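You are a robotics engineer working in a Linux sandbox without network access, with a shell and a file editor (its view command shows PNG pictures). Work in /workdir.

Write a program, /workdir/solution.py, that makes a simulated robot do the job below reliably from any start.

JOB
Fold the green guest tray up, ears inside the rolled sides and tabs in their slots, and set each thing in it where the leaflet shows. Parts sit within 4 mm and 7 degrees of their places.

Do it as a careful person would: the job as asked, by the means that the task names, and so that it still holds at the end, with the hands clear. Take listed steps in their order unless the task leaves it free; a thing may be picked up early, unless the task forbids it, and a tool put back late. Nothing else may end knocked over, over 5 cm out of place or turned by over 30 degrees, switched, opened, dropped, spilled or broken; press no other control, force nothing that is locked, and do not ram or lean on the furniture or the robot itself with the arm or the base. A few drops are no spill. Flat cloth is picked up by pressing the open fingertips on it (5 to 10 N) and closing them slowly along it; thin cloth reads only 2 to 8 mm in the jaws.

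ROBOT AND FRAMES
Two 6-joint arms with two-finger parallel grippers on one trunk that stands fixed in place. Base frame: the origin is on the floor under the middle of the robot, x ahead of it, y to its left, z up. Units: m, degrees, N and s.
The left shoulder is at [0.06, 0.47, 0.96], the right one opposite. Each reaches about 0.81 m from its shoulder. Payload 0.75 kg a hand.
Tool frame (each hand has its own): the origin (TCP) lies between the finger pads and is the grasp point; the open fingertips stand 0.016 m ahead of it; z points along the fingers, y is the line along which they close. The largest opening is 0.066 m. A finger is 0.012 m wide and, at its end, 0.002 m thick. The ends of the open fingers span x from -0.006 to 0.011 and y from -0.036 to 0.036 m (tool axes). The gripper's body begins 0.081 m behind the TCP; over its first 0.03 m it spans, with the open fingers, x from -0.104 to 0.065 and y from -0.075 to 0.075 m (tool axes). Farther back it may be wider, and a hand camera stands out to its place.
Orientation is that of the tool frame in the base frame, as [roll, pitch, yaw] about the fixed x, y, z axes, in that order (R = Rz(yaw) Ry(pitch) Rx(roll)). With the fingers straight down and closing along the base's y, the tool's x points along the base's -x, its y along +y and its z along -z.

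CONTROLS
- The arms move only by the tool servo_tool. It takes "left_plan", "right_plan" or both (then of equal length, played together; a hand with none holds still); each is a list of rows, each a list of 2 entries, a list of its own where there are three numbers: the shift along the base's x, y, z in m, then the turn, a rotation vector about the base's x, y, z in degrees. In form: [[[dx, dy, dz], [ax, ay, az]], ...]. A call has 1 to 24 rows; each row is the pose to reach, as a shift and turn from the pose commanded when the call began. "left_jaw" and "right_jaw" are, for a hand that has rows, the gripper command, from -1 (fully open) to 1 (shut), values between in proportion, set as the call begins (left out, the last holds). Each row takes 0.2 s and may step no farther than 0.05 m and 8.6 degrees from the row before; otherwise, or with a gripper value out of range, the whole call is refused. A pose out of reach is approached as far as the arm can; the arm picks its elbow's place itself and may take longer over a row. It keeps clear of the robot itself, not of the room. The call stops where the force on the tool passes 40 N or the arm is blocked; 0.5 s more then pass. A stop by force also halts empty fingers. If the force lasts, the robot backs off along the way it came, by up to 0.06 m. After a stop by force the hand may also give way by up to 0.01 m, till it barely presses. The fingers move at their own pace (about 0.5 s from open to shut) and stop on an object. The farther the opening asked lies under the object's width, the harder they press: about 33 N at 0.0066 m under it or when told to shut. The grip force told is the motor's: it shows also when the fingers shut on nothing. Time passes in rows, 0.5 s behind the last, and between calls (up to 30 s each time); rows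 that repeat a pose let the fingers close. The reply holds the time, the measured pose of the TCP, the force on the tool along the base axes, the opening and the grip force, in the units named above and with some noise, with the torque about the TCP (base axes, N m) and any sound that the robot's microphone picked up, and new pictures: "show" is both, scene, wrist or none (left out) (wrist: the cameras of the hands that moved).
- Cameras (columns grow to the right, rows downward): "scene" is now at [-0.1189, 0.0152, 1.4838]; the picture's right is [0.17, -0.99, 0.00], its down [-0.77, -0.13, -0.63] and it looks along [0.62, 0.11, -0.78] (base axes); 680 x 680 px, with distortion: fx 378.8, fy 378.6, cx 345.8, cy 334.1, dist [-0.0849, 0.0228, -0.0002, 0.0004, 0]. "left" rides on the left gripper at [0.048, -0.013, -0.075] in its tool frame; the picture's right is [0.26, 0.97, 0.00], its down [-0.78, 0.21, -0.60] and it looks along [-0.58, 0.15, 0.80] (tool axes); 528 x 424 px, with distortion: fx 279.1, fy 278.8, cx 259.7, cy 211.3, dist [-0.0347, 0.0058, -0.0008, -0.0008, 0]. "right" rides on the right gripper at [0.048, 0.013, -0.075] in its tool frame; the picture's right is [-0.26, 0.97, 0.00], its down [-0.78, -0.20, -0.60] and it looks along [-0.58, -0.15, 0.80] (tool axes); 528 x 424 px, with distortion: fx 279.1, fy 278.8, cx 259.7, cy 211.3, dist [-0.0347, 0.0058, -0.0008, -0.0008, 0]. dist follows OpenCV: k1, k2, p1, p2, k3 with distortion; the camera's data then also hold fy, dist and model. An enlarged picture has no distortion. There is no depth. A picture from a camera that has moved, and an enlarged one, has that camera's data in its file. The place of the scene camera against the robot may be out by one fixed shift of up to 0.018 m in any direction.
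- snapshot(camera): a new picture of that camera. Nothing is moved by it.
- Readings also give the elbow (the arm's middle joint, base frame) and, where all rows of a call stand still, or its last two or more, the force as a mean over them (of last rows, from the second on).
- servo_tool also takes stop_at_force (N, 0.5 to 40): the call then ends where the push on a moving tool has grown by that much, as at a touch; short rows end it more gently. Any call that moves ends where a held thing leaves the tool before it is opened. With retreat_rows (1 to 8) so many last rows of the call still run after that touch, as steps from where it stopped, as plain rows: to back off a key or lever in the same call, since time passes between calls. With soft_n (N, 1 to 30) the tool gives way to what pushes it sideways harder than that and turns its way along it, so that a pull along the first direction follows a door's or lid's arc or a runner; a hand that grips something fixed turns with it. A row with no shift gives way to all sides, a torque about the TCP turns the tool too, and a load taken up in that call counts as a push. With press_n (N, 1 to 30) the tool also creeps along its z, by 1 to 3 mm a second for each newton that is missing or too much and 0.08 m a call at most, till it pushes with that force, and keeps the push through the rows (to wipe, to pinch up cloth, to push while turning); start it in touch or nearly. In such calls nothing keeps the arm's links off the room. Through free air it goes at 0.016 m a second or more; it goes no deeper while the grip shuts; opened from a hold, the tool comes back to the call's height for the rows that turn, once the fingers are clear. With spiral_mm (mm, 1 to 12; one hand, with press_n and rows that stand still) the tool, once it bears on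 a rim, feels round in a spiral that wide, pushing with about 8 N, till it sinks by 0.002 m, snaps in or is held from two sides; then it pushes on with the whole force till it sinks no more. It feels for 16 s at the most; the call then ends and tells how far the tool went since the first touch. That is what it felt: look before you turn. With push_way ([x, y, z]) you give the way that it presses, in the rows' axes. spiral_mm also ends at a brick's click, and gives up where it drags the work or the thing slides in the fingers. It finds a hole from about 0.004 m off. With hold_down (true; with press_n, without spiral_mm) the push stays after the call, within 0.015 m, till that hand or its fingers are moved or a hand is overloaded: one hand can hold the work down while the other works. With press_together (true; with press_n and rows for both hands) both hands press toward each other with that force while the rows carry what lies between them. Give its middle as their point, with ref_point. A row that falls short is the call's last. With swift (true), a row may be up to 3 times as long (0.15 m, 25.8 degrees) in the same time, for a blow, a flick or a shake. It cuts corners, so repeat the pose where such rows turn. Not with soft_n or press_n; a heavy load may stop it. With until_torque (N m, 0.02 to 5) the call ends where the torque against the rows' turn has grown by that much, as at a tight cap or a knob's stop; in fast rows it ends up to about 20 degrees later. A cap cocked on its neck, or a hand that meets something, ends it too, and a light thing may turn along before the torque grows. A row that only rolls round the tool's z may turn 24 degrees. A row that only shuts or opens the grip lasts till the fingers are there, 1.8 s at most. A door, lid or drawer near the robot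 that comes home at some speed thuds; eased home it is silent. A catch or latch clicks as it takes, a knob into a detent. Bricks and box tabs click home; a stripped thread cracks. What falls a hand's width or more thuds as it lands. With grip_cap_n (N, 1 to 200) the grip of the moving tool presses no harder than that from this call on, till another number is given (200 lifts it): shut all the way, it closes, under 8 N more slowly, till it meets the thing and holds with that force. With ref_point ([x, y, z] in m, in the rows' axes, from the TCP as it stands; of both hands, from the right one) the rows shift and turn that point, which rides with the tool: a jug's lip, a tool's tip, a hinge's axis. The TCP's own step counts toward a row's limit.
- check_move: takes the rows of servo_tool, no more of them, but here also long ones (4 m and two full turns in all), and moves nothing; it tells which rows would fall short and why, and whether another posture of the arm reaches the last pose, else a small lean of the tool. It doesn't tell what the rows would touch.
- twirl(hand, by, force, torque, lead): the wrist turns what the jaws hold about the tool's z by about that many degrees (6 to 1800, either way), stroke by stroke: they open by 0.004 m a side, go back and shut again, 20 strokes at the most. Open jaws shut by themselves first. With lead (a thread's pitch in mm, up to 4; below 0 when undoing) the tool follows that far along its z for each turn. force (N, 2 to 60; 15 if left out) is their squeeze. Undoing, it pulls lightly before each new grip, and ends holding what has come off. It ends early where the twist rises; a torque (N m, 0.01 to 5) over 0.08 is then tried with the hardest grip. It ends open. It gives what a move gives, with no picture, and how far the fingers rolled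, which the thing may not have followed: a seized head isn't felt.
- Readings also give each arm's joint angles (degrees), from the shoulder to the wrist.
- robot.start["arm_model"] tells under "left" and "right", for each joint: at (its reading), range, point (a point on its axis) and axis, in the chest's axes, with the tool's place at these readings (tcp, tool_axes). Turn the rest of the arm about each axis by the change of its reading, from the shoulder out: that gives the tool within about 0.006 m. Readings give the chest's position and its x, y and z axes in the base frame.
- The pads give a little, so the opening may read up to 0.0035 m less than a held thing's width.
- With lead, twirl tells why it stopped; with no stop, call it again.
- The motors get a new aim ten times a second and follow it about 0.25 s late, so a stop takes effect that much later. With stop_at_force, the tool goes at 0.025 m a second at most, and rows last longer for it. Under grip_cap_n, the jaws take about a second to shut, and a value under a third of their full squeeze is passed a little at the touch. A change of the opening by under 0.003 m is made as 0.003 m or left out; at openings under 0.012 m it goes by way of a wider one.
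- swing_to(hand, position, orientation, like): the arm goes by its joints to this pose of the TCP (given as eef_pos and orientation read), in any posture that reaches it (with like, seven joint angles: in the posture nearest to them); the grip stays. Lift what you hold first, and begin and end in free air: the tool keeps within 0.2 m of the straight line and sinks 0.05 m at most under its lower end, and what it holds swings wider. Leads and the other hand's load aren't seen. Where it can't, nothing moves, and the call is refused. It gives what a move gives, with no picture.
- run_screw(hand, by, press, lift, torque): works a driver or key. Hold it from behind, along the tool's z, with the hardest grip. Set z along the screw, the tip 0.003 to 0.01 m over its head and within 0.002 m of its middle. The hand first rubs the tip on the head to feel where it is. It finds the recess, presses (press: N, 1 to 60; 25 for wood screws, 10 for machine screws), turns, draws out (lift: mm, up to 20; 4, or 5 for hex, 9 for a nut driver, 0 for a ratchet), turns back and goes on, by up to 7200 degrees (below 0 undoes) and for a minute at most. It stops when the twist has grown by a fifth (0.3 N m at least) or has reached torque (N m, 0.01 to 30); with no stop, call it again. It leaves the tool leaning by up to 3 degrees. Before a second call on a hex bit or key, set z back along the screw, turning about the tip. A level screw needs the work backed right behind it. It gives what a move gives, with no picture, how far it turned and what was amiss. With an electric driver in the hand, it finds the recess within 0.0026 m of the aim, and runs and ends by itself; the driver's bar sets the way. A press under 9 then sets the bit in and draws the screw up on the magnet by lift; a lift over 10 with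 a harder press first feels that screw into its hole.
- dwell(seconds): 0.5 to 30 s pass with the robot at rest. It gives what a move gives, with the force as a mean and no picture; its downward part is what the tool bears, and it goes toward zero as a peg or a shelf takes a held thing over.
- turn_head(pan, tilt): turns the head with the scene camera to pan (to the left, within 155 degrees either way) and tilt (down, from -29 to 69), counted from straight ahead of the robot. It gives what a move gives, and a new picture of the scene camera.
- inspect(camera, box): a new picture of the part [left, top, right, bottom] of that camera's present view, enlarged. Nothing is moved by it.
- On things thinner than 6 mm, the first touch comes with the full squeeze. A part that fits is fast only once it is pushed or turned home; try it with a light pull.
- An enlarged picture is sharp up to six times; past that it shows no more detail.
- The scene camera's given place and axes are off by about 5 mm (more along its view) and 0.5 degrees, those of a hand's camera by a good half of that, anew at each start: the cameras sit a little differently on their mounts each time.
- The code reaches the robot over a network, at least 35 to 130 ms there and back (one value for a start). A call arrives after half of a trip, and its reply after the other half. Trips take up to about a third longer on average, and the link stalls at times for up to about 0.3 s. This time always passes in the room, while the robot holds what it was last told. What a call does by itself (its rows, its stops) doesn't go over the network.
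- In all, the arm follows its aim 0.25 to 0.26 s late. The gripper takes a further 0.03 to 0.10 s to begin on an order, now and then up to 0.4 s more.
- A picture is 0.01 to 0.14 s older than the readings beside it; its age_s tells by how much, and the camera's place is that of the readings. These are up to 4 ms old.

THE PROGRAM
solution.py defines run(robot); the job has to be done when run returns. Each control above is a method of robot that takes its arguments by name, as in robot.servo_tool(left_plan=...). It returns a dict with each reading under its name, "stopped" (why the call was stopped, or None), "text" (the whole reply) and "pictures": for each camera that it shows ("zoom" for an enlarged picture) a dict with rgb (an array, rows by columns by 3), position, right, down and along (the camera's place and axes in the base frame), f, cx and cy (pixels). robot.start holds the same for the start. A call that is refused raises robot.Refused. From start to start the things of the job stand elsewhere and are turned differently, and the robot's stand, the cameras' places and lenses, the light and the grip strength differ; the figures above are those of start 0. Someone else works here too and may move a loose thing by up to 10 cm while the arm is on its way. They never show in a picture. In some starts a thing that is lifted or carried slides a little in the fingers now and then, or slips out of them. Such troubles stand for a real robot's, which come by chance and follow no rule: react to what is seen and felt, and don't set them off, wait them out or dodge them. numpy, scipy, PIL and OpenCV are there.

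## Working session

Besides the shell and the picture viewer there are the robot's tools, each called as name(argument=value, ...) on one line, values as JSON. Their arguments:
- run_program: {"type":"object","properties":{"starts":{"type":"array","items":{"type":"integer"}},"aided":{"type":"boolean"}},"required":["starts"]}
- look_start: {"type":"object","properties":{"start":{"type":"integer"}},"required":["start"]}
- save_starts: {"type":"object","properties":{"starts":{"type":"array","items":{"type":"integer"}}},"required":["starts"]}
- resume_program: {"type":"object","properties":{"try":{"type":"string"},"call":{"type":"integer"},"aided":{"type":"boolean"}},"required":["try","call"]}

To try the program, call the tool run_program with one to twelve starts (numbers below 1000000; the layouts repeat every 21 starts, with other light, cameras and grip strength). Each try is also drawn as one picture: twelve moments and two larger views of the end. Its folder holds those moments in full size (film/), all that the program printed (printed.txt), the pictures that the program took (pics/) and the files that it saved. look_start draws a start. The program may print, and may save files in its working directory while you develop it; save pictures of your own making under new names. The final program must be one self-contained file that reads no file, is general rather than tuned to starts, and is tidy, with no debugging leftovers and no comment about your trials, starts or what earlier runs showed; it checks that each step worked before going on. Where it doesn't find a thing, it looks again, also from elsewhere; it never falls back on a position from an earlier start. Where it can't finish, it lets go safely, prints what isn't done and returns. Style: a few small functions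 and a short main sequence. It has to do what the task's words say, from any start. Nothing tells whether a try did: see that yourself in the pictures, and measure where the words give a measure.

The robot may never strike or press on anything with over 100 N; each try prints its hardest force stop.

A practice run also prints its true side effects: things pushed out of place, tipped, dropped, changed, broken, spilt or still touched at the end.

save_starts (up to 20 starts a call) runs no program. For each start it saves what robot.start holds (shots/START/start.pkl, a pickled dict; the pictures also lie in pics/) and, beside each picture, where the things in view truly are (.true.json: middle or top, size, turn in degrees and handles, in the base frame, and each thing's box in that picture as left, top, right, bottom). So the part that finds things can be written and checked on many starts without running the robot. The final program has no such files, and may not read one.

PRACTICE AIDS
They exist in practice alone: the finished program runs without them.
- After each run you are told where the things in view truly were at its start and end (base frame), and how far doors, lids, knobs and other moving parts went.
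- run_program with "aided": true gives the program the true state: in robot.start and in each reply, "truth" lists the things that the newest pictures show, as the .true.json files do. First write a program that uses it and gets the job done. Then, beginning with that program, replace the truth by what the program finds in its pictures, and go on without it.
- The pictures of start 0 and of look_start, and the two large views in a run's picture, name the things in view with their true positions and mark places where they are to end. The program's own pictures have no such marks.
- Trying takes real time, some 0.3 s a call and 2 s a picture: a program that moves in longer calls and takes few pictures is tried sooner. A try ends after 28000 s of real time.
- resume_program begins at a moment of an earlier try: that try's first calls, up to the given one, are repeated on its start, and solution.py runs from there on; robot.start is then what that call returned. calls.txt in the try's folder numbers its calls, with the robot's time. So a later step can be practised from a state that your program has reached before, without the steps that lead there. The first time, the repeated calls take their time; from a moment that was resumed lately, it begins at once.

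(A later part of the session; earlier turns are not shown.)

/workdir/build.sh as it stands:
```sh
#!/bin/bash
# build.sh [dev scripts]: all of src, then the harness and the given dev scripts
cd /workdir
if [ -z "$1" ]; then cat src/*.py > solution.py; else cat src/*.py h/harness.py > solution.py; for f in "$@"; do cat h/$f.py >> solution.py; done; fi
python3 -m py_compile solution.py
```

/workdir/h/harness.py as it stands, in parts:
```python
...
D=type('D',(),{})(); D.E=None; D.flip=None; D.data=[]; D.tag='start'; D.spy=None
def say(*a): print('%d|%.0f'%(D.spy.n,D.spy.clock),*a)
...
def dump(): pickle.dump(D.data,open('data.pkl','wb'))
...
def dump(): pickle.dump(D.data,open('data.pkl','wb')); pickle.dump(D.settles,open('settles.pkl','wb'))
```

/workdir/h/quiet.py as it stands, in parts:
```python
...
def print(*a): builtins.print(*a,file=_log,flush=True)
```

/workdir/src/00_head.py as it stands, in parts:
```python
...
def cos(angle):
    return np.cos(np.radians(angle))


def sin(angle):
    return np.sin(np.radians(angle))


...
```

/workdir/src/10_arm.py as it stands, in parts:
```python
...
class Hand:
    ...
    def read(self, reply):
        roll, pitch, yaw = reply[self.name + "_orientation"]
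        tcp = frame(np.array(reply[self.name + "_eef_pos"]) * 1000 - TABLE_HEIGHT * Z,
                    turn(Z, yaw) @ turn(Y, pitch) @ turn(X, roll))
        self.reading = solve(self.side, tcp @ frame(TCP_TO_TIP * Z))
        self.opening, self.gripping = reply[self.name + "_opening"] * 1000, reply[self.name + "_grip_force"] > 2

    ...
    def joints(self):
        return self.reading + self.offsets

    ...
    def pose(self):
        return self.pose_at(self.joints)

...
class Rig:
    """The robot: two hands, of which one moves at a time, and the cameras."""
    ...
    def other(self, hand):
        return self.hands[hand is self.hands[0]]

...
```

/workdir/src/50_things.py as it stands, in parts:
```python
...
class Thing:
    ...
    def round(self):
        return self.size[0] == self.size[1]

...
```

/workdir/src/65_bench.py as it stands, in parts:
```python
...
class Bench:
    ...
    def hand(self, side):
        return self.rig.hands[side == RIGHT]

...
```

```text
truly, at the end (base frame, m): green guest tray middle [0.359, 0.082, 0.741], turned -90.0 degrees; mouthwash middle [0.387, 0.137, 0.778], turned 166.0 degrees; hand lotion middle [0.387, 0.082, 0.778], turned -14.0 degrees; guest soap middle [0.335, 0.124, 0.753], turned 90.0 degrees; cotton pad box middle [0.335, 0.039, 0.754], turned 90.0 degrees; lip balm tin middle [0.384, 0.027, 0.752], turned 98.0 degrees; small trim ring middle [0.322, 0.469, 0.754], turned -90.0 degrees; small flush button middle [0.322, 0.542, 0.761], turned -90.0 degrees; cover plate middle [0.446, 0.531, 0.767], turned -90.0 degrees; large flush button middle [0.322, 0.615, 0.761], turned -90.0 degrees; green guest tray left wall top middle [0.359, 0.186, 0.783], turned to 88.3 degrees (shut 90.0, open 0.0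); green guest tray left outer wall middle [0.359, 0.188, 0.762], turned to 89.3 degrees (shut 90.0, open 0.0); green guest tray left front ear middle [0.327, 0.185, 0.761], turned to 89.5 degrees (shut 90.0, open 0.0); green guest tray left inner wall middle [0.359, 0.183, 0.763], turned to 90.7 degrees (shut 90.0, open 0.0); flush plate leaflet middle [0.584, 0.695, 0.897], turned -90.0 degrees; back plate middle [0.422, 0.765, 0.769], turned -90.0 degrees
truly, parts that move: green guest tray right front ear turns from 90 (shut) to 0 (open) degrees: 0 at the start, -44.8 to 160.7 on the way, 89.5 at the end; green guest tray right outer wall turns from 90 (shut) to 0 (open) degrees: 0 at the start, 0 to 90.6 on the way, 89.4 at the end; green guest tray right wall top turns from 90 (shut) to 0 (open) degrees: -0 at the start, -0 to 103.9 on the way, 91.5 at the end; green guest tray left inner wall turns from 90 (shut) to 0 (open) degrees: -0 at the start, -0 to 105.8 on the way, 90.7 at the end; green guest tray front wall turns from 90 (shut) to 0 (open) degrees: -0 at the start, -0 to 153.3 on the way, 89.9 at the end; green guest tray left back ear turns from 90 (shut) to 0 (open) degrees: 0 at the start, -30.6 to 162.1 on the way, 89.5 at the end; green guest tray right inner wall turns from 90 (shut) to 0 (open) degrees: -0 at the start, -0 to 108.8 on the way, 88.8 at the end; green guest tray left wall top turns from 90 (shut) to 0 (open) degrees: -0 at the start, -0 to 102.1 on the way, 88.3 at the end
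The tray is folded and filled.

start 96: the program ran to its end; ended at 1706 s after 684 calls; force stops 0; side effects: none; picture: runs/080_start96/film.png
truly, at the start (base frame, m): green guest tray middle [0.506, 0.007, 0.741], turned -107.0 degrees; mouthwash middle [0.478, -0.241, 0.776], turned -27.0 degrees; hand lotion middle [0.576, 0.253, 0.776], turned 131.0 degrees; guest soap middle [0.429, 0.269, 0.751], turned 90.0 degrees; cotton pad box middle [0.398, -0.233, 0.752], turned 81.0 degrees; lip balm tin middle [0.508, 0.265, 0.75], turned 153.0 degrees; green guest tray right front ear middle [0.397, -0.093, 0.741], turned to 0.0 degrees (shut 90.0, open 0.0); green guest tray right inner wall middle [0.456, -0.159, 0.741], turned to -0.0 degrees (shut 90.0, open 0.0); green guest tray right wall top middle [0.462, -0.137, 0.741], turned to -0.0 degrees (shut 90.0, open 0.0); green guest tray left front ear middle [0.47, 0.15, 0.741], turned to -0.0 degrees (shut 90.0, open 0.0); green guest tray right outer wall middle [0.469, -0.115, 0.741], turned to 0.0 degrees (shut 90.0, open 0.0); green guest tray front wall middle [0.432, 0.029, 0.741], turned to -0.0 degrees (shut 90.0, open 0.0); green guest tray right back ear middle [0.541, -0.137, 0.741], turned to -0.0 degrees (shut 90.0, open 0.0); green guest tray left outer wall middle [0.542, 0.128, 0.741], turned to 0.0 degrees (shut 90.0, open 0.0); small trim ring middle [0.422, 0.369, 0.754], turned -90.0 degrees; green guest tray left wall top middle [0.549, 0.151, 0.741], turned to -0.0 degrees (shut 90.0, open 0.0)
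truly, at the end (base frame, m): green guest tray middle [0.41, 0.004, 0.741], turned -90.0 degrees; mouthwash middle [0.436, 0.061, 0.778], turned 139.0 degrees; hand lotion middle [0.438, 0.004, 0.778], turned -139.0 degrees; guest soap middle [0.383, 0.047, 0.753], turned 90.0 degrees; cotton pad box middle [0.384, -0.038, 0.754], turned 91.0 degrees; lip balm tin middle [0.437, -0.051, 0.752], turned -161.0 degrees; small flush button middle [0.422, 0.442, 0.761], turned -90.0 degrees; large flush button middle [0.422, 0.515, 0.761], turned -90.0 degrees; small trim ring middle [0.422, 0.369, 0.754], turned -90.0 degrees; cover plate middle [0.546, 0.431, 0.767], turned -90.0 degrees; back plate middle [0.522, 0.665, 0.769], turned -90.0 degrees; flush plate board middle [0.552, 0.655, 0.749], turned -90.0 degrees; flush plate leaflet middle [0.684, 0.595, 0.897], turned -90.0 degrees; green guest tray left wall top middle [0.409, 0.108, 0.783], turned to 88.6 degrees (shut 90.0, open 0.0); green guest tray right wall top middle [0.411, -0.1, 0.783], turned to 90.2 degrees (shut 90.0, open 0.0); green guest tray left outer wall middle [0.409, 0.11, 0.762], turned to 89.4 degrees (shut 90.0, open 0.0)
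truly, parts that move: green guest tray right front ear turns from 90 (shut) to 0 (open) degrees: 0 at the start, -29.2 to 167 on the way, 89.5 at the end; green guest tray right inner wall turns from 90 (shut) to 0 (open) degrees: -0 at the start, -0 to 103.8 on the way, 90.2 at the end; green guest tray right wall top turns from 90 (shut) to 0 (open) degrees: -0 at the start, -0 to 101.5 on the way, 90.2 at the end; green guest tray left front ear turns from 90 (shut) to 0 (open) degrees: -0 at the start, -29.2 to 161.6 on the way, 89.5 at the end; green guest tray right outer wall turns from 90 (shut) to 0 (open) degrees: 0 at the start, 0 to 89.7 on the way, 89.4 at the end; green guest tray front wall turns from 90 (shut) to 0 (open) degrees: -0 at the start, -0 to 149.9 on the way, 89.8 at the end; green guest tray right back ear turns from 90 (shut) to 0 (open) degrees: -0 at the start, -9.2 to 164.1 on the way, 89.5 at the end; green guest tray left outer wall turns from 90 (shut) to 0 (open) degrees: 0 at the start, -0.1 to 89.7 on the way, 89.4 at the end
Setback: the arm did not follow
Setback: the arm did not follow
Setback: the arm did not follow
Setback: the arm did not follow
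Setback: the arm did not follow
Setback: the arm did not follow
Setback: the tray is not where it was
The tray is folded and filled.

start 98: the program ran to its end; ended at 1612 s after 610 calls; force stops 0; side effects: none; picture: runs/080_start98/film.png
truly, at the start (base frame, m): green guest tray middle [0.479, -0.08, 0.741], turned -108.0 degrees; mouthwash middle [0.558, -0.302, 0.776], turned 148.0 degrees; hand lotion middle [0.614, 0.209, 0.776], turned -52.0 degrees; guest soap middle [0.441, 0.215, 0.751], turned 58.0 degrees; cotton pad box middle [0.414, -0.302, 0.752], turned 88.0 degrees; lip balm tin middle [0.53, 0.195, 0.75], turned -156.0 degrees; green guest tray right front ear middle [0.368, -0.178, 0.741], turned to 0.0 degrees (shut 90.0, open 0.0); green guest tray right outer wall middle [0.439, -0.201, 0.741], turned to 0.0 degrees (shut 90.0, open 0.0); green guest tray right wall top middle [0.432, -0.223, 0.741], turned to -0.0 degrees (shut 90.0, open 0.0); green guest tray right inner wall middle [0.425, -0.245, 0.741], turned to -0.0 degrees (shut 90.0, open 0.0); green guest tray front wall middle [0.406, -0.056, 0.741], turned to -0.0 degrees (shut 90.0, open 0.0); green guest tray right back ear middle [0.511, -0.225, 0.741], turned to 0.0 degrees (shut 90.0, open 0.0); green guest tray left front ear middle [0.447, 0.064, 0.741], turned to -0.0 degrees (shut 90.0, open 0.0); green guest tray back wall middle [0.552, -0.104, 0.741], turned to -0.0 degrees (shut 90.0, open 0.0); green guest tray left outer wall middle [0.518, 0.04, 0.741], turned to 0.0 degrees (shut 90.0, open 0.0); green guest tray left wall top middle [0.526, 0.063, 0.741], turned to -0.0 degrees (shut 90.0, open 0.0)
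truly, at the end (base frame, m): green guest tray middle [0.418, -0.031, 0.741], turned -90.0 degrees; mouthwash middle [0.446, 0.024, 0.778], turned -92.0 degrees; hand lotion middle [0.445, -0.032, 0.778], turned -22.0 degrees; guest soap middle [0.393, 0.011, 0.753], turned 90.0 degrees; cotton pad box middle [0.393, -0.074, 0.754], turned 90.0 degrees; lip balm tin middle [0.443, -0.087, 0.752], turned -171.0 degrees; large flush button middle [0.422, 0.465, 0.761], turned -90.0 degrees; small flush button middle [0.422, 0.392, 0.761], turned -90.0 degrees; small trim ring middle [0.422, 0.319, 0.754], turned -90.0 degrees; cover plate middle [0.546, 0.381, 0.767], turned -90.0 degrees; back plate middle [0.522, 0.615, 0.769], turned -90.0 degrees; flush plate board middle [0.552, 0.605, 0.749], turned -90.0 degrees; flush plate leaflet middle [0.684, 0.545, 0.897], turned -90.0 degrees; green guest tray right wall top middle [0.418, -0.135, 0.783], turned to 88.9 degrees (shut 90.0, open 0.0); green guest tray right outer wall middle [0.418, -0.137, 0.762], turned to 89.4 degrees (shut 90.0, open 0.0); green guest tray right inner wall middle [0.418, -0.133, 0.763], turned to 91.5 degrees (shut 90.0, open 0.0)
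truly, parts that move: green guest tray right front ear turns from 90 (shut) to 0 (open) degrees: 0 at the start, -42.8 to 164.6 on the way, 89.5 at the end; green guest tray right outer wall turns from 90 (shut) to 0 (open) degrees: 0 at the start, 0 to 89.7 on the way, 89.4 at the end; green guest tray right wall top turns from 90 (shut) to 0 (open) degrees: -0 at the start, -0 to 102 on the way, 88.9 at the end; green guest tray right inner wall turns from 90 (shut) to 0 (open) degrees: -0 at the start, -0 to 105.9 on the way, 91.5 at the end; green guest tray front wall turns from 90 (shut) to 0 (open) degrees: -0 at the start, -0 to 152.7 on the way, 89.8 at the end; green guest tray right back ear turns from 90 (shut) to 0 (open) degrees: 0 at the start, -20 to 167.9 on the way, 89.5 at the end; green guest tray left front ear turns from 90 (shut) to 0 (open) degrees: -0 at the start, -42.8 to 163.1 on the way, 89.5 at the end; green guest tray back wall turns from 90 (shut) to 0 (open) degrees: -0 at the start, -0 to 145.8 on the way, 89.5 at the end
The tray is folded and filled.

start 99: the program ran to its end; ended at 1470 s after 540 calls; force stops 0; side effects: none; picture: runs/080_start99/film.png
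truly, at the start (base frame, m): green guest tray middle [0.431, -0.068, 0.741], turned -96.0 degrees; mouthwash middle [0.639, -0.29, 0.776], turned 143.0 degrees; hand lotion middle [0.468, 0.239, 0.776], turned 24.0 degrees; guest soap middle [0.389, 0.218, 0.751], turned -105.0 degrees; cotton pad box middle [0.362, -0.292, 0.752], turned 79.0 degrees; lip balm tin middle [0.608, 0.232, 0.75], turned -20.0 degrees; green guest tray right front ear middle [0.342, -0.186, 0.741], turned to 0.0 degrees (shut 90.0, open 0.0); green guest tray front wall middle [0.354, -0.059, 0.741], turned to -0.0 degrees (shut 90.0, open 0.0); green guest tray right outer wall middle [0.417, -0.194, 0.741], turned to 0.0 degrees (shut 90.0, open 0.0); green guest tray right wall top middle [0.414, -0.217, 0.741], turned to -0.0 degrees (shut 90.0, open 0.0); green guest tray right inner wall middle [0.412, -0.24, 0.741], turned to -0.0 degrees (shut 90.0, open 0.0); green guest tray right back ear middle [0.492, -0.202, 0.741], turned to 0.0 degrees (shut 90.0, open 0.0); green guest tray left front ear middle [0.37, 0.067, 0.741], turned to -0.0 degrees (shut 90.0, open 0.0); green guest tray back wall middle [0.507, -0.076, 0.741], turned to -0.0 degrees (shut 90.0, open 0.0); green guest tray left outer wall middle [0.445, 0.059, 0.741], turned to 0.0 degrees (shut 90.0, open 0.0); green guest tray left wall top middle [0.447, 0.082, 0.741], turned to -0.0 degrees (shut 90.0, open 0.0)
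truly, at the end (base frame, m): green guest tray middle [0.383, -0.028, 0.741], turned -91.0 degrees; mouthwash middle [0.41, 0.028, 0.778], turned 112.0 degrees; hand lotion middle [0.412, -0.028, 0.778], turned 143.0 degrees; guest soap middle [0.358, 0.015, 0.753], turned -91.0 degrees; cotton pad box middle [0.356, -0.068, 0.754], turned 89.0 degrees; lip balm tin middle [0.409, -0.084, 0.752], turned -50.0 degrees; large flush button middle [0.372, 0.465, 0.761], turned -90.0 degrees; small flush button middle [0.372, 0.392, 0.761], turned -90.0 degrees; small trim ring middle [0.372, 0.319, 0.754], turned -90.0 degrees; cover plate middle [0.496, 0.381, 0.767], turned -90.0 degrees; back plate middle [0.472, 0.615, 0.769], turned -90.0 degrees; flush plate board middle [0.502, 0.605, 0.749], turned -90.0 degrees; flush plate leaflet middle [0.634, 0.545, 0.897], turned -90.0 degrees; green guest tray right wall top middle [0.382, -0.132, 0.783], turned to 90.2 degrees (shut 90.0, open 0.0); green guest tray right front ear middle [0.35, -0.131, 0.761], turned to 89.5 degrees (shut 90.0, open 0.0); green guest tray right outer wall middle [0.382, -0.134, 0.762], turned to 89.4 degrees (shut 90.0, open 0.0)
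truly, parts that move: green guest tray right front ear turns from 90 (shut) to 0 (open) degrees: 0 at the start, -27.8 to 163 on the way, 89.5 at the end; green guest tray front wall turns from 90 (shut) to 0 (open) degrees: -0 at the start, -0 to 149 on the way, 89.4 at the end; green guest tray right outer wall turns from 90 (shut) to 0 (open) degrees: 0 at the start, 0 to 89.8 on the way, 89.4 at the end; green guest tray right wall top turns from 90 (shut) to 0 (open) degrees: -0 at the start, -0 to 101.8 on the way, 90.2 at the end; green guest tray right inner wall turns from 90 (shut) to 0 (open) degrees: -0 at the start, -0 to 103.7 on the way, 90.2 at the end; green guest tray right back ear turns from 90 (shut) to 0 (open) degrees: 0 at the start, -65.1 to 171.7 on the way, 89.5 at the end; green guest tray left front ear turns from 90 (shut) to 0 (open) degrees: -0 at the start, -27.8 to 162.3 on the way, 89.5 at the end; green guest tray back wall turns from 90 (shut) to 0 (open) degrees: -0 at the start, -0 to 158.8 on the way, 90.5 at the end
Setback: the cotton pad box is not where it was
The tray is folded and filled.

start 100: the program ran to its end; ended at 1542 s after 628 calls; force stops 0; side effects: none; picture: runs/080_start100/film.png
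truly, at the start (base frame, m): green guest tray middle [0.455, 0.051, 0.741], turned -109.0 degrees; mouthwash middle [0.572, -0.256, 0.776], turned 169.0 degrees; hand lotion middle [0.5, 0.283, 0.776], turned 15.0 degrees; guest soap middle [0.359, 0.245, 0.751], turned -87.0 degrees; cotton pad box middle [0.399, -0.19, 0.752], turned -119.0 degrees; lip balm tin middle [0.565, 0.28, 0.75], turned 87.0 degrees; green guest tray left front ear middle [0.425, 0.196, 0.741], turned to -0.0 degrees (shut 90.0, open 0.0); green guest tray right front ear middle [0.342, -0.044, 0.741], turned to 0.0 degrees (shut 90.0, open 0.0); small trim ring middle [0.372, 0.369, 0.754], turned -90.0 degrees; green guest tray front wall middle [0.382, 0.077, 0.741], turned to -0.0 degrees (shut 90.0, open 0.0); green guest tray right inner wall middle [0.398, -0.112, 0.741], turned to -0.0 degrees (shut 90.0, open 0.0); green guest tray right wall top middle [0.406, -0.091, 0.741], turned to -0.0 degrees (shut 90.0, open 0.0); green guest tray right outer wall middle [0.413, -0.069, 0.741], turned to 0.0 degrees (shut 90.0, open 0.0); green guest tray left outer wall middle [0.496, 0.171, 0.741], turned to 0.0 degrees (shut 90.0, open 0.0); green guest tray left wall top middle [0.504, 0.193, 0.741], turned to -0.0 degrees (shut 90.0, open 0.0); green guest tray left inner wall middle [0.512, 0.215, 0.741], turned to -0.0 degrees (shut 90.0, open 0.0)
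truly, at the end (base frame, m): green guest tray middle [0.385, 0.009, 0.741], turned -91.0 degrees; mouthwash middle [0.414, 0.064, 0.778], turned -88.0 degrees; hand lotion middle [0.414, 0.009, 0.778], turned 134.0 degrees; guest soap middle [0.36, 0.052, 0.753], turned -92.0 degrees; cotton pad box middle [0.36, -0.032, 0.754], turned -91.0 degrees; lip balm tin middle [0.409, -0.047, 0.752], turned -20.0 degrees; small flush button middle [0.372, 0.442, 0.761], turned -90.0 degrees; large flush button middle [0.372, 0.515, 0.761], turned -90.0 degrees; small trim ring middle [0.372, 0.369, 0.754], turned -90.0 degrees; cover plate middle [0.496, 0.431, 0.767], turned -90.0 degrees; back plate middle [0.472, 0.665, 0.769], turned -90.0 degrees; flush plate board middle [0.502, 0.655, 0.749], turned -90.0 degrees; flush plate leaflet middle [0.634, 0.595, 0.897], turned -90.0 degrees; green guest tray left wall top middle [0.387, 0.113, 0.783], turned to 89.4 degrees (shut 90.0, open 0.0); green guest tray left front ear middle [0.355, 0.114, 0.761], turned to 89.5 degrees (shut 90.0, open 0.0); green guest tray left outer wall middle [0.388, 0.115, 0.762], turned to 89.4 degrees (shut 90.0, open 0.0)
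truly, parts that move: green guest tray left front ear turns from 90 (shut) to 0 (open) degrees: -0 at the start, -43.2 to 162.5 on the way, 89.5 at the end; green guest tray right front ear turns from 90 (shut) to 0 (open) degrees: 0 at the start, -43.2 to 161.8 on the way, 89.5 at the end; green guest tray front wall turns from 90 (shut) to 0 (open) degrees: -0 at the start, -0 to 152.9 on the way, 89.6 at the end; green guest tray right inner wall turns from 90 (shut) to 0 (open) degrees: -0 at the start, -0 to 105.8 on the way, 90.6 at the end; green guest tray right wall top turns from 90 (shut) to 0 (open) degrees: -0 at the start, -0 to 100.9 on the way, 89.8 at the end; green guest tray right outer wall turns from 90 (shut) to 0 (open) degrees: 0 at the start, 0 to 89.9 on the way, 89.4 at the end; green guest tray left outer wall turns from 90 (shut) to 0 (open) degrees: 0 at the start, 0 to 90 on the way, 89.4 at the end; green guest tray left wall top turns from 90 (shut) to 0 (open) degrees: -0 at the start, -0 to 101.4 on the way, 89.4 at the end
The tray is folded and filled.

start 101: the program ran to its end; ended at 1588 s after 605 calls; force stops 0; side effects: none; picture: runs/080_start101/film.png
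truly, at the start (base frame, m): green guest tray middle [0.443, 0.068, 0.741], turned -79.0 degrees; mouthwash middle [0.552, -0.153, 0.776], turned -178.0 degrees; hand lotion middle [0.495, 0.374, 0.776], turned -94.0 degrees; guest soap middle [0.349, 0.332, 0.751], turned -75.0 degrees; cotton pad box middle [0.364, -0.118, 0.752], turned 36.0 degrees; lip balm tin middle [0.629, 0.378, 0.75], turned -101.0 degrees; green guest tray right front ear middle [0.393, -0.072, 0.741], turned to 0.0 degrees (shut 90.0, open 0.0); green guest tray front wall middle [0.367, 0.053, 0.741], turned to -0.0 degrees (shut 90.0, open 0.0); green guest tray right outer wall middle [0.467, -0.056, 0.741], turned to 0.0 degrees (shut 90.0, open 0.0); green guest tray right wall top middle [0.472, -0.079, 0.741], turned to -0.0 degrees (shut 90.0, open 0.0); green guest tray right inner wall middle [0.476, -0.102, 0.741], turned to -0.0 degrees (shut 90.0, open 0.0); green guest tray right back ear middle [0.541, -0.042, 0.741], turned to 0.0 degrees (shut 90.0, open 0.0); green guest tray back wall middle [0.518, 0.083, 0.741], turned to -0.0 degrees (shut 90.0, open 0.0); green guest tray left front ear middle [0.344, 0.178, 0.741], turned to -0.0 degrees (shut 90.0, open 0.0); green guest tray left inner wall middle [0.409, 0.238, 0.741], turned to -0.0 degrees (shut 90.0, open 0.0); small trim ring middle [0.372, 0.469, 0.754], turned -90.0 degrees
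truly, at the end (base frame, m): green guest tray middle [0.383, 0.082, 0.741], turned -89.0 degrees; mouthwash middle [0.409, 0.138, 0.778], turned -58.0 degrees; hand lotion middle [0.409, 0.082, 0.778], turned -94.0 degrees; guest soap middle [0.356, 0.124, 0.753], turned -90.0 degrees; cotton pad box middle [0.358, 0.039, 0.754], turned -89.0 degrees; lip balm tin middle [0.411, 0.026, 0.752], turned -71.0 degrees; small trim ring middle [0.372, 0.469, 0.754], turned -90.0 degrees; small flush button middle [0.372, 0.542, 0.761], turned -90.0 degrees; large flush button middle [0.372, 0.615, 0.761], turned -90.0 degrees; cover plate middle [0.496, 0.531, 0.767], turned -90.0 degrees; green guest tray left wall top middle [0.382, 0.186, 0.783], turned to 88.7 degrees (shut 90.0, open 0.0); green guest tray left outer wall middle [0.382, 0.188, 0.762], turned to 89.4 degrees (shut 90.0, open 0.0); green guest tray left inner wall middle [0.382, 0.183, 0.763], turned to 91.1 degrees (shut 90.0, open 0.0); flush plate leaflet middle [0.634, 0.695, 0.897], turned -90.0 degrees; back plate middle [0.472, 0.765, 0.769], turned -90.0 degrees; flush plate board middle [0.502, 0.755, 0.749], turned -90.0 degrees
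truly, parts that move: green guest tray right front ear turns from 90 (shut) to 0 (open) degrees: 0 at the start, -30.9 to 164.8 on the way, 89.5 at the end; green guest tray front wall turns from 90 (shut) to 0 (open) degrees: -0 at the start, -0 to 150.2 on the way, 90 at the end; green guest tray right outer wall turns from 90 (shut) to 0 (open) degrees: 0 at the start, 0 to 90 on the way, 89.4 at the end; green guest tray right wall top turns from 90 (shut) to 0 (open) degrees: -0 at the start, -0 to 101.8 on the way, 89.4 at the end; green guest tray right inner wall turns from 90 (shut) to 0 (open) degrees: -0 at the start, -0 to 108.6 on the way, 91 at the end; green guest tray right back ear turns from 90 (shut) to 0 (open) degrees: 0 at the start, -56.6 to 169.1 on the way, 89.5 at the end; green guest tray back wall turns from 90 (shut) to 0 (open) degrees: -0 at the start, -0 to 156.4 on the way, 89.4 at the end; green guest tray left front ear turns from 90 (shut) to 0 (open) degrees: -0 at the start, -30.9 to 167 on the way, 89.5 at the end
The tray is folded and filled.

start 103: the program ran to its end; ended at 1635 s after 629 calls; force stops 1, the hardest at 40 N; side effects: none; picture: runs/080_start103/film.png
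truly, at the start (base frame, m): green guest tray middle [0.448, -0.127, 0.741], turned -87.0 degrees; mouthwash middle [0.637, -0.348, 0.776], turned -114.0 degrees; hand lotion middle [0.636, 0.172, 0.776], turned -46.0 degrees; guest soap middle [0.356, 0.155, 0.751], turned 94.0 degrees; cotton pad box middle [0.43, -0.36, 0.752], turned 4.0 degrees; lip balm tin middle [0.46, 0.163, 0.75], turned 5.0 degrees; green guest tray right front ear middle [0.379, -0.258, 0.741], turned to 0.0 degrees (shut 90.0, open 0.0); green guest tray right wall top middle [0.455, -0.278, 0.741], turned to -0.0 degrees (shut 90.0, open 0.0); green guest tray right inner wall middle [0.456, -0.3, 0.741], turned to -0.0 degrees (shut 90.0, open 0.0); green guest tray right outer wall middle [0.454, -0.254, 0.741], turned to 0.0 degrees (shut 90.0, open 0.0); green guest tray right back ear middle [0.529, -0.251, 0.741], turned to 0.0 degrees (shut 90.0, open 0.0); green guest tray front wall middle [0.371, -0.131, 0.741], turned to -0.0 degrees (shut 90.0, open 0.0); green guest tray left front ear middle [0.367, -0.004, 0.741], turned to -0.0 degrees (shut 90.0, open 0.0); guest tray leaflet middle [0.632, -0.09, 0.888], turned -91.0 degrees; green guest tray back wall middle [0.525, -0.124, 0.741], turned to -0.0 degrees (shut 90.0, open 0.0); green guest tray left inner wall middle [0.441, 0.046, 0.741], turned to -0.0 degrees (shut 90.0, open 0.0)
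truly, at the end (base frame, m): green guest tray middle [0.393, -0.079, 0.741], turned -93.0 degrees; mouthwash middle [0.424, -0.025, 0.778], turned -153.0 degrees; hand lotion middle [0.419, -0.081, 0.778], turned -49.0 degrees; guest soap middle [0.369, -0.037, 0.753], turned -93.0 degrees; cotton pad box middle [0.366, -0.12, 0.754], turned 87.0 degrees; lip balm tin middle [0.417, -0.136, 0.752], turned -30.0 degrees; large flush button middle [0.372, 0.415, 0.761], turned -90.0 degrees; small flush button middle [0.372, 0.342, 0.761], turned -90.0 degrees; cover plate middle [0.496, 0.331, 0.767], turned -90.0 degrees; small trim ring middle [0.372, 0.269, 0.754], turned -90.0 degrees; back plate middle [0.472, 0.565, 0.769], turned -90.0 degrees; flush plate board middle [0.502, 0.555, 0.749], turned -90.0 degrees; flush plate leaflet middle [0.634, 0.495, 0.897], turned -90.0 degrees; green guest tray right wall top middle [0.388, -0.183, 0.783], turned to 89.4 degrees (shut 90.0, open 0.0); green guest tray right outer wall middle [0.388, -0.185, 0.762], turned to 89.4 degrees (shut 90.0, open 0.0); green guest tray right inner wall middle [0.388, -0.18, 0.762], turned to 90.9 degrees (shut 90.0, open 0.0)
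truly, parts that move: green guest tray right front ear turns from 90 (shut) to 0 (open) degrees: 0 at the start, -7.8 to 165.7 on the way, 89.5 at the end; green guest tray right wall top turns from 90 (shut) to 0 (open) degrees: -0 at the start, -0 to 101.9 on the way, 89.4 at the end; green guest tray right inner wall turns from 90 (shut) to 0 (open) degrees: -0 at the start, -0 to 103.4 on the way, 90.9 at the end; green guest tray right outer wall turns from 90 (shut) to 0 (open) degrees: 0 at the start, 0 to 89.9 on the way, 89.4 at the end; green guest tray right back ear turns from 90 (shut) to 0 (open) degrees: 0 at the start, -63.3 to 170.6 on the way, 89.5 at the end; green guest tray front wall turns from 90 (shut) to 0 (open) degrees: -0 at the start, -0 to 141 on the way, 89.4 at the end; green guest tray left front ear turns from 90 (shut) to 0 (open) degrees: -0 at the start, -7.8 to 163.8 on the way, 89.5 at the end; green guest tray back wall turns from 90 (shut) to 0 (open) degrees: -0 at the start, -0 to 158.2 on the way, 90.3 at the end
Setback: stopped in row 15 (left hand): the force on the tool passed its limit at 40 N (the readings are from after the stop); the commanded pose is now the measured one
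The tray is folded and filled.
```

```bash
cd /workdir && cat > chk.py <<'E'
import numpy as np,sys
PL={'mouth':(28,55),'lotion':(28,0),'soap':(-26,42),'pads':(-26,-42),'tin':(26,-55)}
def check(s,tray,*th):
    a=np.radians(tray[2]+90); R=np.array([[np.cos(a),np.sin(a)],[-np.sin(a),np.cos(a)]]); o=[]
    for (n,p),t in zip(PL.items(),th):
        e=R@(np.array(t[:2])-tray[:2])-p; o.append('%s %.1f'%(n,np.hypot(*e))+(' %+d'%((t[2]-tray[2]+90)%180-90) if len(t)>2 else ''))
    print(s,' | '.join(o))
E
python3 - <<'E'
exec(open('/workdir/chk.py').read())
check(89,(381,-23,-92),(411,33),(409,-23),(357,18,88),(355,-63,-92),(404,-80))
check(91,(418,-62,-92),(446,-7),(445,-63),(392,-20,89),(390,-104,88),(441,-117))
check(92,(395,-7,-90),(422,48),(423,-8),(368,35,-90),(368,-49,89),(419,-62))
check(93,(396,43,-91),(423,99),(422,41),(371,84,-91),(370,2,89),(422,-12))
check(94,(420,33,-89),(446,87),(447,35),(393,75,91),(393,-10,90),(447,-23))
check(95,(359,82,-90),(387,137),(387,82),(335,124,90),(335,39,90),(384,27))
check(96,(410,4,-90),(436,61),(438,4),(383,47,90),(384,-38,91),(437,-51))
check(98,(418,-31,-90),(446,24),(445,-32),(393,11,90),(393,-74,90),(443,-87))
check(99,(383,-28,-91),(410,28),(412,-28),(358,15,-91),(356,-68,89),(409,-84))
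check(100,(385,9,-91),(414,64),(414,9),(360,52,-92),(360,-32,-91),(409,-47))
check(101,(383,82,-89),(409,138),(409,82),(356,124,-90),(358,39,-89),(411,26))
check(103,(393,-79,-93),(424,-25),(419,-81),(369,-37,-93),(366,-120,87),(417,-136))
E
ls runs/080_start92; grep -v 'servo_tool$\|inspect$\|snapshot$\|turn_head$\|dwell$' runs/080_start{89,92,96,103}/calls.txt | head; ls runs/080_start92/pics | head -5; cat t71.py | head -20
```

```text
89 mouth 2.0 | lotion 1.0 | soap 2.0 +0 | pads 1.8 +0 | tin 1.5
91 mouth 2.2 | lotion 1.0 | soap 1.7 +1 | pads 1.1 +0 | tin 1.4
92 mouth 1.0 | lotion 1.0 | soap 1.0 +0 | pads 1.0 -1 | tin 2.0
93 mouth 2.5 | lotion 2.5 | soap 1.5 +0 | pads 0.9 +0 | tin 1.1
94 mouth 1.8 | lotion 1.8 | soap 0.5 +0 | pads 1.8 -1 | tin 1.5
95 mouth 0.0 | lotion 0.0 | soap 2.0 +0 | pads 2.2 +0 | tin 1.0
96 mouth 2.8 | lotion 0.0 | soap 1.4 +0 | pads 0.0 +1 | tin 1.0
98 mouth 0.0 | lotion 1.4 | soap 1.0 +0 | pads 1.4 +0 | tin 1.4
99 mouth 2.5 | lotion 1.1 | soap 0.6 +0 | pads 1.6 +0 | tin 1.1
100 mouth 0.5 | lotion 1.1 | soap 0.6 -1 | pads 1.8 +0 | tin 1.2
101 mouth 1.2 | lotion 2.1 | soap 0.5 -1 | pads 0.6 +0 | tin 1.8
103 mouth 0.6 | lotion 2.0 | soap 1.3 +0 | pads 1.2 +0 | tin 1.2
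calls.txt
film
film.png
pics
printed.txt
solution.py
000_left.json
000_left.png
000_right.json
000_right.png
000_scene.json
exec(open('dv.py').read())
import json
from PIL import Image
def pic(p):
    d=json.load(open(p+'.json')); d['rgb']=np.array(Image.open(p+'.png').convert('RGB')); return View(d)
def angs(t): return ' '.join('%.0f'%v for k,v in t.angles.items() if k!='base')
if __name__=='__main__':
    R='runs/074_start72/pics/'
    t=Tray(flat_pose(386,53,0))
    for k in PANELS:
        if k[0] in('wall','ear'): t.angles[k]=88
        if k[0]=='outer': t.angles[k]=36
    ims=[]
    names=sorted([f[:-4] for f in glob.glob(R+'*_scene.png')],key=lambda f:int(f.split('/')[-1].split('_')[0]))
    for f in names:
        n=int(f.split('/')[-1].split('_')[0])
        if not 400<n<800: continue
        v=pic(R+'%03d_zoom'%(n+1)); p=v.pose.copy(); s=measure_tray(v,t,[]); v.pose=p
        print(n,'%.2f'%s,t.pose[:2,3],angs(t),t.rolled(1),t.rolled(-1)); ims.append(wire(v,t)[170:520,80:650])
    mont(ims[:4],2)
```

```bash
cd /workdir && cat > h/stops.py <<'E'
_play=Rig.play
def play(self,hand,targets,step):
    j0=hand.joints.copy(); T=list(targets)
    try: return _play(self,hand,targets,step)
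    except Setback as e:
        r=D.spy.last; b=D.bench
        say('  AT',D.tag,hand.name,'pos',hand.pose[:3,3],'dir',hand.pose[:3,2].round(2).tolist(),'goal',step.pose[:3,3],'want',step.force,'jaws',step.jaws,'ft',r[hand.name+'_ft_force'],'other ft',r[self.other(hand).name+'_ft_force'],'n',len(T))
        say('     joints',hand.joints,'from',j0,'to',T[-1][0],'robot',r[hand.name+'_joint angles'],'other',self.other(hand).pose[:3,3])
        pickle.dump(dict(T=T,j0=j0,step=step.__dict__,hands=[h.__dict__ for h in self.hands],side=hand.side,text=r['text'],tray=(b.tray.pose,b.tray.angles) if b else None),open('stop%d.pkl'%D.spy.n,'wb'))
        if D.count.get('shots',0)<4:
            D.count['shots']=D.count.get('shots',0)+1
            v=_zoom(self,hand.pose[:3,3]+60*Z,520); cv2.imwrite('stop%d.png'%D.spy.n,np.clip(v.rgb,0,255).astype(np.uint8)[:,:,::-1])
        raise
Rig.play=play
E
./build.sh watch stops quiet
```

```text
(no output)
```

run_program(starts=[89,92,96,103], aided=true)

```text
start 89: the program ran to its end; ended at 1535 s after 647 calls; force stops 1, the hardest at 40 N; side effects: none; picture: runs/081_start89/film.png
truly, at the start (base frame, m): green guest tray middle [0.437, -0.02, 0.741], turned -96.0 degrees; mouthwash middle [0.483, -0.284, 0.776], turned -2.0 degrees; hand lotion middle [0.592, 0.191, 0.776], turned -15.0 degrees; guest soap middle [0.354, 0.185, 0.751], turned 102.0 degrees; cotton pad box middle [0.395, -0.269, 0.752], turned -104.0 degrees; lip balm tin middle [0.437, 0.229, 0.75], turned -98.0 degrees; green guest tray right inner wall middle [0.42, -0.192, 0.741], turned to -0.0 degrees (shut 90.0, open 0.0); green guest tray right wall top middle [0.422, -0.169, 0.741], turned to -0.0 degrees (shut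 90.0, open 0.0); green guest tray right outer wall middle [0.424, -0.146, 0.741], turned to 0.0 degrees (shut 90.0, open 0.0); green guest tray right back ear middle [0.499, -0.154, 0.741], turned to 0.0 degrees (shut 90.0, open 0.0); green guest tray right front ear middle [0.349, -0.139, 0.741], turned to 0.0 degrees (shut 90.0, open 0.0); guest tray leaflet middle [0.622, -0.081, 0.888], turned -91.0 degrees; green guest tray left front ear middle [0.375, 0.114, 0.741], turned to -0.0 degrees (shut 90.0, open 0.0); green guest tray left wall top middle [0.452, 0.13, 0.741], turned to -0.0 degrees (shut 90.0, open 0.0); green guest tray left outer wall middle [0.45, 0.106, 0.741], turned to 0.0 degrees (shut 90.0, open 0.0); green guest tray left inner wall middle [0.455, 0.152, 0.741], turned to -0.0 degrees (shut 90.0, open 0.0)
truly, at the end (base frame, m): green guest tray middle [0.384, -0.027, 0.741], turned -90.0 degrees; mouthwash middle [0.411, 0.028, 0.778], turned 163.0 degrees; hand lotion middle [0.411, -0.027, 0.778], turned -45.0 degrees; guest soap middle [0.356, 0.014, 0.753], turned 91.0 degrees; cotton pad box middle [0.358, -0.068, 0.754], turned -90.0 degrees; lip balm tin middle [0.409, -0.083, 0.752], turned 47.0 degrees; large flush button middle [0.372, 0.465, 0.761], turned -90.0 degrees; small flush button middle [0.372, 0.392, 0.761], turned -90.0 degrees; small trim ring middle [0.372, 0.319, 0.754], turned -90.0 degrees; cover plate middle [0.496, 0.381, 0.767], turned -90.0 degrees; back plate middle [0.472, 0.615, 0.769], turned -90.0 degrees; flush plate board middle [0.502, 0.605, 0.749], turned -90.0 degrees; flush plate leaflet middle [0.634, 0.545, 0.897], turned -90.0 degrees; green guest tray right wall top middle [0.384, -0.131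, 0.783], turned to 89.3 degrees (shut 90.0, open 0.0); green guest tray right front ear middle [0.351, -0.131, 0.761], turned to 89.5 degrees (shut 90.0, open 0.0); green guest tray right outer wall middle [0.384, -0.133, 0.762], turned to 89.4 degrees (shut 90.0, open 0.0)
truly, parts that move: green guest tray right inner wall turns from 90 (shut) to 0 (open) degrees: -0 at the start, -0 to 107.2 on the way, 91.1 at the end; green guest tray right wall top turns from 90 (shut) to 0 (open) degrees: -0 at the start, -0 to 102.3 on the way, 89.3 at the end; green guest tray right outer wall turns from 90 (shut) to 0 (open) degrees: 0 at the start, 0 to 89.7 on the way, 89.4 at the end; green guest tray right back ear turns from 90 (shut) to 0 (open) degrees: 0 at the start, -67.5 to 168.8 on the way, 89.5 at the end; green guest tray right front ear turns from 90 (shut) to 0 (open) degrees: 0 at the start, -27.8 to 166.2 on the way, 89.5 at the end; green guest tray left front ear turns from 90 (shut) to 0 (open) degrees: -0 at the start, -27.8 to 160.9 on the way, 89.5 at the end; green guest tray left wall top turns from 90 (shut) to 0 (open) degrees: -0 at the start, -0 to 101.8 on the way, 89.2 at the end; green guest tray left outer wall turns from 90 (shut) to 0 (open) degrees: 0 at the start, 0 to 89.9 on the way, 89.3 at the end

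start 92: the program ran to its end; ended at 1426 s after 564 calls; force stops 0; side effects: none; picture: runs/081_start92/film.png
truly, at the start (base frame, m): green guest tray middle [0.411, -0.006, 0.741], turned -105.0 degrees; mouthwash middle [0.481, -0.293, 0.776], turned -102.0 degrees; hand lotion middle [0.625, 0.231, 0.776], turned -54.0 degrees; guest soap middle [0.387, 0.229, 0.751], turned -102.0 degrees; cotton pad box middle [0.369, -0.282, 0.752], turned 68.0 degrees; lip balm tin middle [0.47, 0.21, 0.75], turned -83.0 degrees; green guest tray right inner wall middle [0.367, -0.173, 0.741], turned to -0.0 degrees (shut 90.0, open 0.0); green guest tray right wall top middle [0.373, -0.151, 0.741], turned to -0.0 degrees (shut 90.0, open 0.0); green guest tray right outer wall middle [0.379, -0.129, 0.741], turned to 0.0 degrees (shut 90.0, open 0.0); green guest tray right back ear middle [0.452, -0.149, 0.741], turned to 0.0 degrees (shut 90.0, open 0.0); green guest tray right front ear middle [0.306, -0.11, 0.741], turned to 0.0 degrees (shut 90.0, open 0.0); green guest tray left front ear middle [0.371, 0.136, 0.741], turned to -0.0 degrees (shut 90.0, open 0.0); green guest tray front wall middle [0.337, 0.014, 0.741], turned to -0.0 degrees (shut 90.0, open 0.0); green guest tray left outer wall middle [0.444, 0.117, 0.741], turned to 0.0 degrees (shut 90.0, open 0.0); green guest tray left wall top middle [0.45, 0.139, 0.741], turned to -0.0 degrees (shut 90.0, open 0.0); green guest tray left inner wall middle [0.456, 0.161, 0.741], turned to -0.0 degrees (shut 90.0, open 0.0)
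truly, at the end (base frame, m): green guest tray middle [0.392, -0.012, 0.741], turned -90.0 degrees; mouthwash middle [0.419, 0.044, 0.778], turned 32.0 degrees; hand lotion middle [0.421, -0.012, 0.778], turned -25.0 degrees; guest soap middle [0.366, 0.03, 0.753], turned -91.0 degrees; cotton pad box middle [0.366, -0.053, 0.754], turned 89.0 degrees; lip balm tin middle [0.418, -0.066, 0.752], turned -113.0 degrees; large flush button middle [0.372, 0.465, 0.761], turned -90.0 degrees; small flush button middle [0.372, 0.392, 0.761], turned -90.0 degrees; small trim ring middle [0.372, 0.319, 0.754], turned -90.0 degrees; cover plate middle [0.496, 0.381, 0.767], turned -90.0 degrees; back plate middle [0.472, 0.615, 0.769], turned -90.0 degrees; flush plate board middle [0.502, 0.605, 0.749], turned -90.0 degrees; flush plate leaflet middle [0.634, 0.545, 0.897], turned -90.0 degrees; green guest tray right wall top middle [0.391, -0.116, 0.783], turned to 89.4 degrees (shut 90.0, open 0.0); green guest tray right front ear middle [0.359, -0.115, 0.761], turned to 89.5 degrees (shut 90.0, open 0.0); green guest tray right outer wall middle [0.391, -0.118, 0.762], turned to 89.4 degrees (shut 90.0, open 0.0)
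truly, parts that move: green guest tray right inner wall turns from 90 (shut) to 0 (open) degrees: -0 at the start, -0 to 108.2 on the way, 91 at the end; green guest tray right wall top turns from 90 (shut) to 0 (open) degrees: -0 at the start, -0 to 102.1 on the way, 89.4 at the end; green guest tray right outer wall turns from 90 (shut) to 0 (open) degrees: 0 at the start, 0 to 89.8 on the way, 89.4 at the end; green guest tray right back ear turns from 90 (shut) to 0 (open) degrees: 0 at the start, -35.2 to 166.1 on the way, 89.5 at the end; green guest tray right front ear turns from 90 (shut) to 0 (open) degrees: 0 at the start, -32.9 to 162.7 on the way, 89.5 at the end; green guest tray left front ear turns from 90 (shut) to 0 (open) degrees: -0 at the start, -32.9 to 161.5 on the way, 89.5 at the end; green guest tray front wall turns from 90 (shut) to 0 (open) degrees: -0 at the start, -0 to 150.6 on the way, 89.7 at the end; green guest tray left outer wall turns from 90 (shut) to 0 (open) degrees: 0 at the start, -0.1 to 89.8 on the way, 89.4 at the end

start 96: the program ran to its end; ended at 1532 s after 604 calls; force stops 0; side effects: none; picture: runs/081_start96/film.png
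truly, at the start (base frame, m): green guest tray middle [0.506, 0.007, 0.741], turned -107.0 degrees; mouthwash middle [0.478, -0.241, 0.776], turned -27.0 degrees; hand lotion middle [0.576, 0.253, 0.776], turned 131.0 degrees; guest soap middle [0.429, 0.269, 0.751], turned 90.0 degrees; cotton pad box middle [0.398, -0.233, 0.752], turned 81.0 degrees; lip balm tin middle [0.508, 0.265, 0.75], turned 153.0 degrees; green guest tray right front ear middle [0.397, -0.093, 0.741], turned to 0.0 degrees (shut 90.0, open 0.0); green guest tray right inner wall middle [0.456, -0.159, 0.741], turned to -0.0 degrees (shut 90.0, open 0.0); green guest tray right wall top middle [0.462, -0.137, 0.741], turned to -0.0 degrees (shut 90.0, open 0.0); green guest tray left front ear middle [0.47, 0.15, 0.741], turned to -0.0 degrees (shut 90.0, open 0.0); green guest tray right outer wall middle [0.469, -0.115, 0.741], turned to 0.0 degrees (shut 90.0, open 0.0); green guest tray front wall middle [0.432, 0.029, 0.741], turned to -0.0 degrees (shut 90.0, open 0.0); green guest tray right back ear middle [0.541, -0.137, 0.741], turned to -0.0 degrees (shut 90.0, open 0.0); green guest tray left outer wall middle [0.542, 0.128, 0.741], turned to 0.0 degrees (shut 90.0, open 0.0); small trim ring middle [0.422, 0.369, 0.754], turned -90.0 degrees; green guest tray left wall top middle [0.549, 0.151, 0.741], turned to -0.0 degrees (shut 90.0, open 0.0)
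truly, at the end (base frame, m): green guest tray middle [0.42, 0.004, 0.741], turned -90.0 degrees; mouthwash middle [0.448, 0.059, 0.778], turned 138.0 degrees; hand lotion middle [0.448, 0.005, 0.778], turned -139.0 degrees; guest soap middle [0.395, 0.046, 0.753], turned 90.0 degrees; cotton pad box middle [0.396, -0.037, 0.754], turned 90.0 degrees; lip balm tin middle [0.445, -0.051, 0.752], turned 108.0 degrees; small flush button middle [0.422, 0.442, 0.761], turned -90.0 degrees; large flush button middle [0.422, 0.515, 0.761], turned -90.0 degrees; small trim ring middle [0.422, 0.369, 0.754], turned -90.0 degrees; cover plate middle [0.546, 0.431, 0.767], turned -90.0 degrees; back plate middle [0.522, 0.665, 0.769], turned -90.0 degrees; flush plate board middle [0.552, 0.655, 0.749], turned -90.0 degrees; flush plate leaflet middle [0.684, 0.595, 0.897], turned -90.0 degrees; green guest tray left wall top middle [0.421, 0.108, 0.783], turned to 88.9 degrees (shut 90.0, open 0.0); green guest tray right wall top middle [0.42, -0.1, 0.783], turned to 89.7 degrees (shut 90.0, open 0.0); green guest tray left outer wall middle [0.421, 0.11, 0.762], turned to 89.4 degrees (shut 90.0, open 0.0)
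truly, parts that move: green guest tray right front ear turns from 90 (shut) to 0 (open) degrees: 0 at the start, -37.1 to 163 on the way, 89.5 at the end; green guest tray right inner wall turns from 90 (shut) to 0 (open) degrees: -0 at the start, -0 to 107.8 on the way, 90.7 at the end; green guest tray right wall top turns from 90 (shut) to 0 (open) degrees: -0 at the start, -0 to 101.3 on the way, 89.7 at the end; green guest tray left front ear turns from 90 (shut) to 0 (open) degrees: -0 at the start, -37.1 to 164.5 on the way, 89.5 at the end; green guest tray right outer wall turns from 90 (shut) to 0 (open) degrees: 0 at the start, 0 to 89.7 on the way, 89.4 at the end; green guest tray front wall turns from 90 (shut) to 0 (open) degrees: -0 at the start, -0 to 151.5 on the way, 89.8 at the end; green guest tray right back ear turns from 90 (shut) to 0 (open) degrees: -0 at the start, -17.4 to 166.6 on the way, 89.5 at the end; green guest tray left outer wall turns from 90 (shut) to 0 (open) degrees: 0 at the start, 0 to 89.9 on the way, 89.4 at the end

start 103: the program ran to its end; ended at 1562 s after 606 calls; force stops 0; side effects: none; picture: runs/081_start103/film.png
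truly, at the start (base frame, m): green guest tray middle [0.448, -0.127, 0.741], turned -87.0 degrees; mouthwash middle [0.637, -0.348, 0.776], turned -114.0 degrees; hand lotion middle [0.636, 0.172, 0.776], turned -46.0 degrees; guest soap middle [0.356, 0.155, 0.751], turned 94.0 degrees; cotton pad box middle [0.43, -0.36, 0.752], turned 4.0 degrees; lip balm tin middle [0.46, 0.163, 0.75], turned 5.0 degrees; green guest tray right front ear middle [0.379, -0.258, 0.741], turned to 0.0 degrees (shut 90.0, open 0.0); green guest tray right wall top middle [0.455, -0.278, 0.741], turned to -0.0 degrees (shut 90.0, open 0.0); green guest tray right inner wall middle [0.456, -0.3, 0.741], turned to -0.0 degrees (shut 90.0, open 0.0); green guest tray right outer wall middle [0.454, -0.254, 0.741], turned to 0.0 degrees (shut 90.0, open 0.0); green guest tray right back ear middle [0.529, -0.251, 0.741], turned to 0.0 degrees (shut 90.0, open 0.0); green guest tray front wall middle [0.371, -0.131, 0.741], turned to -0.0 degrees (shut 90.0, open 0.0); green guest tray left front ear middle [0.367, -0.004, 0.741], turned to -0.0 degrees (shut 90.0, open 0.0); guest tray leaflet middle [0.632, -0.09, 0.888], turned -91.0 degrees; green guest tray back wall middle [0.525, -0.124, 0.741], turned to -0.0 degrees (shut 90.0, open 0.0); green guest tray left inner wall middle [0.441, 0.046, 0.741], turned to -0.0 degrees (shut 90.0, open 0.0)
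truly, at the end (base frame, m): green guest tray middle [0.391, -0.081, 0.741], turned -90.0 degrees; mouthwash middle [0.419, -0.025, 0.778], turned -144.0 degrees; hand lotion middle [0.418, -0.081, 0.778], turned -45.0 degrees; guest soap middle [0.366, -0.04, 0.753], turned -90.0 degrees; cotton pad box middle [0.365, -0.123, 0.754], turned 90.0 degrees; lip balm tin middle [0.417, -0.136, 0.752], turned -39.0 degrees; large flush button middle [0.372, 0.415, 0.761], turned -90.0 degrees; small flush button middle [0.372, 0.342, 0.761], turned -90.0 degrees; small trim ring middle [0.372, 0.269, 0.754], turned -90.0 degrees; cover plate middle [0.496, 0.331, 0.767], turned -90.0 degrees; back plate middle [0.472, 0.565, 0.769], turned -90.0 degrees; flush plate board middle [0.502, 0.555, 0.749], turned -90.0 degrees; flush plate leaflet middle [0.634, 0.495, 0.897], turned -90.0 degrees; green guest tray right wall top middle [0.391, -0.185, 0.783], turned to 89.2 degrees (shut 90.0, open 0.0); green guest tray right outer wall middle [0.391, -0.187, 0.762], turned to 89.4 degrees (shut 90.0, open 0.0); green guest tray right inner wall middle [0.391, -0.182, 0.763], turned to 91.2 degrees (shut 90.0, open 0.0)
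truly, parts that move: green guest tray right front ear turns from 90 (shut) to 0 (open) degrees: 0 at the start, -28 to 163.9 on the way, 89.5 at the end; green guest tray right wall top turns from 90 (shut) to 0 (open) degrees: -0 at the start, -0 to 101.1 on the way, 89.2 at the end; green guest tray right inner wall turns from 90 (shut) to 0 (open) degrees: -0 at the start, -0 to 106.9 on the way, 91.2 at the end; green guest tray right outer wall turns from 90 (shut) to 0 (open) degrees: 0 at the start, 0 to 89.8 on the way, 89.4 at the end; green guest tray right back ear turns from 90 (shut) to 0 (open) degrees: 0 at the start, -31.7 to 169.5 on the way, 89.5 at the end; green guest tray front wall turns from 90 (shut) to 0 (open) degrees: -0 at the start, -0 to 149.6 on the way, 89.6 at the end; green guest tray left front ear turns from 90 (shut) to 0 (open) degrees: -0 at the start, -28 to 162.2 on the way, 89.5 at the end; green guest tray back wall turns from 90 (shut) to 0 (open) degrees: -0 at the start, -0 to 150.5 on the way, 89.4 at the end
```

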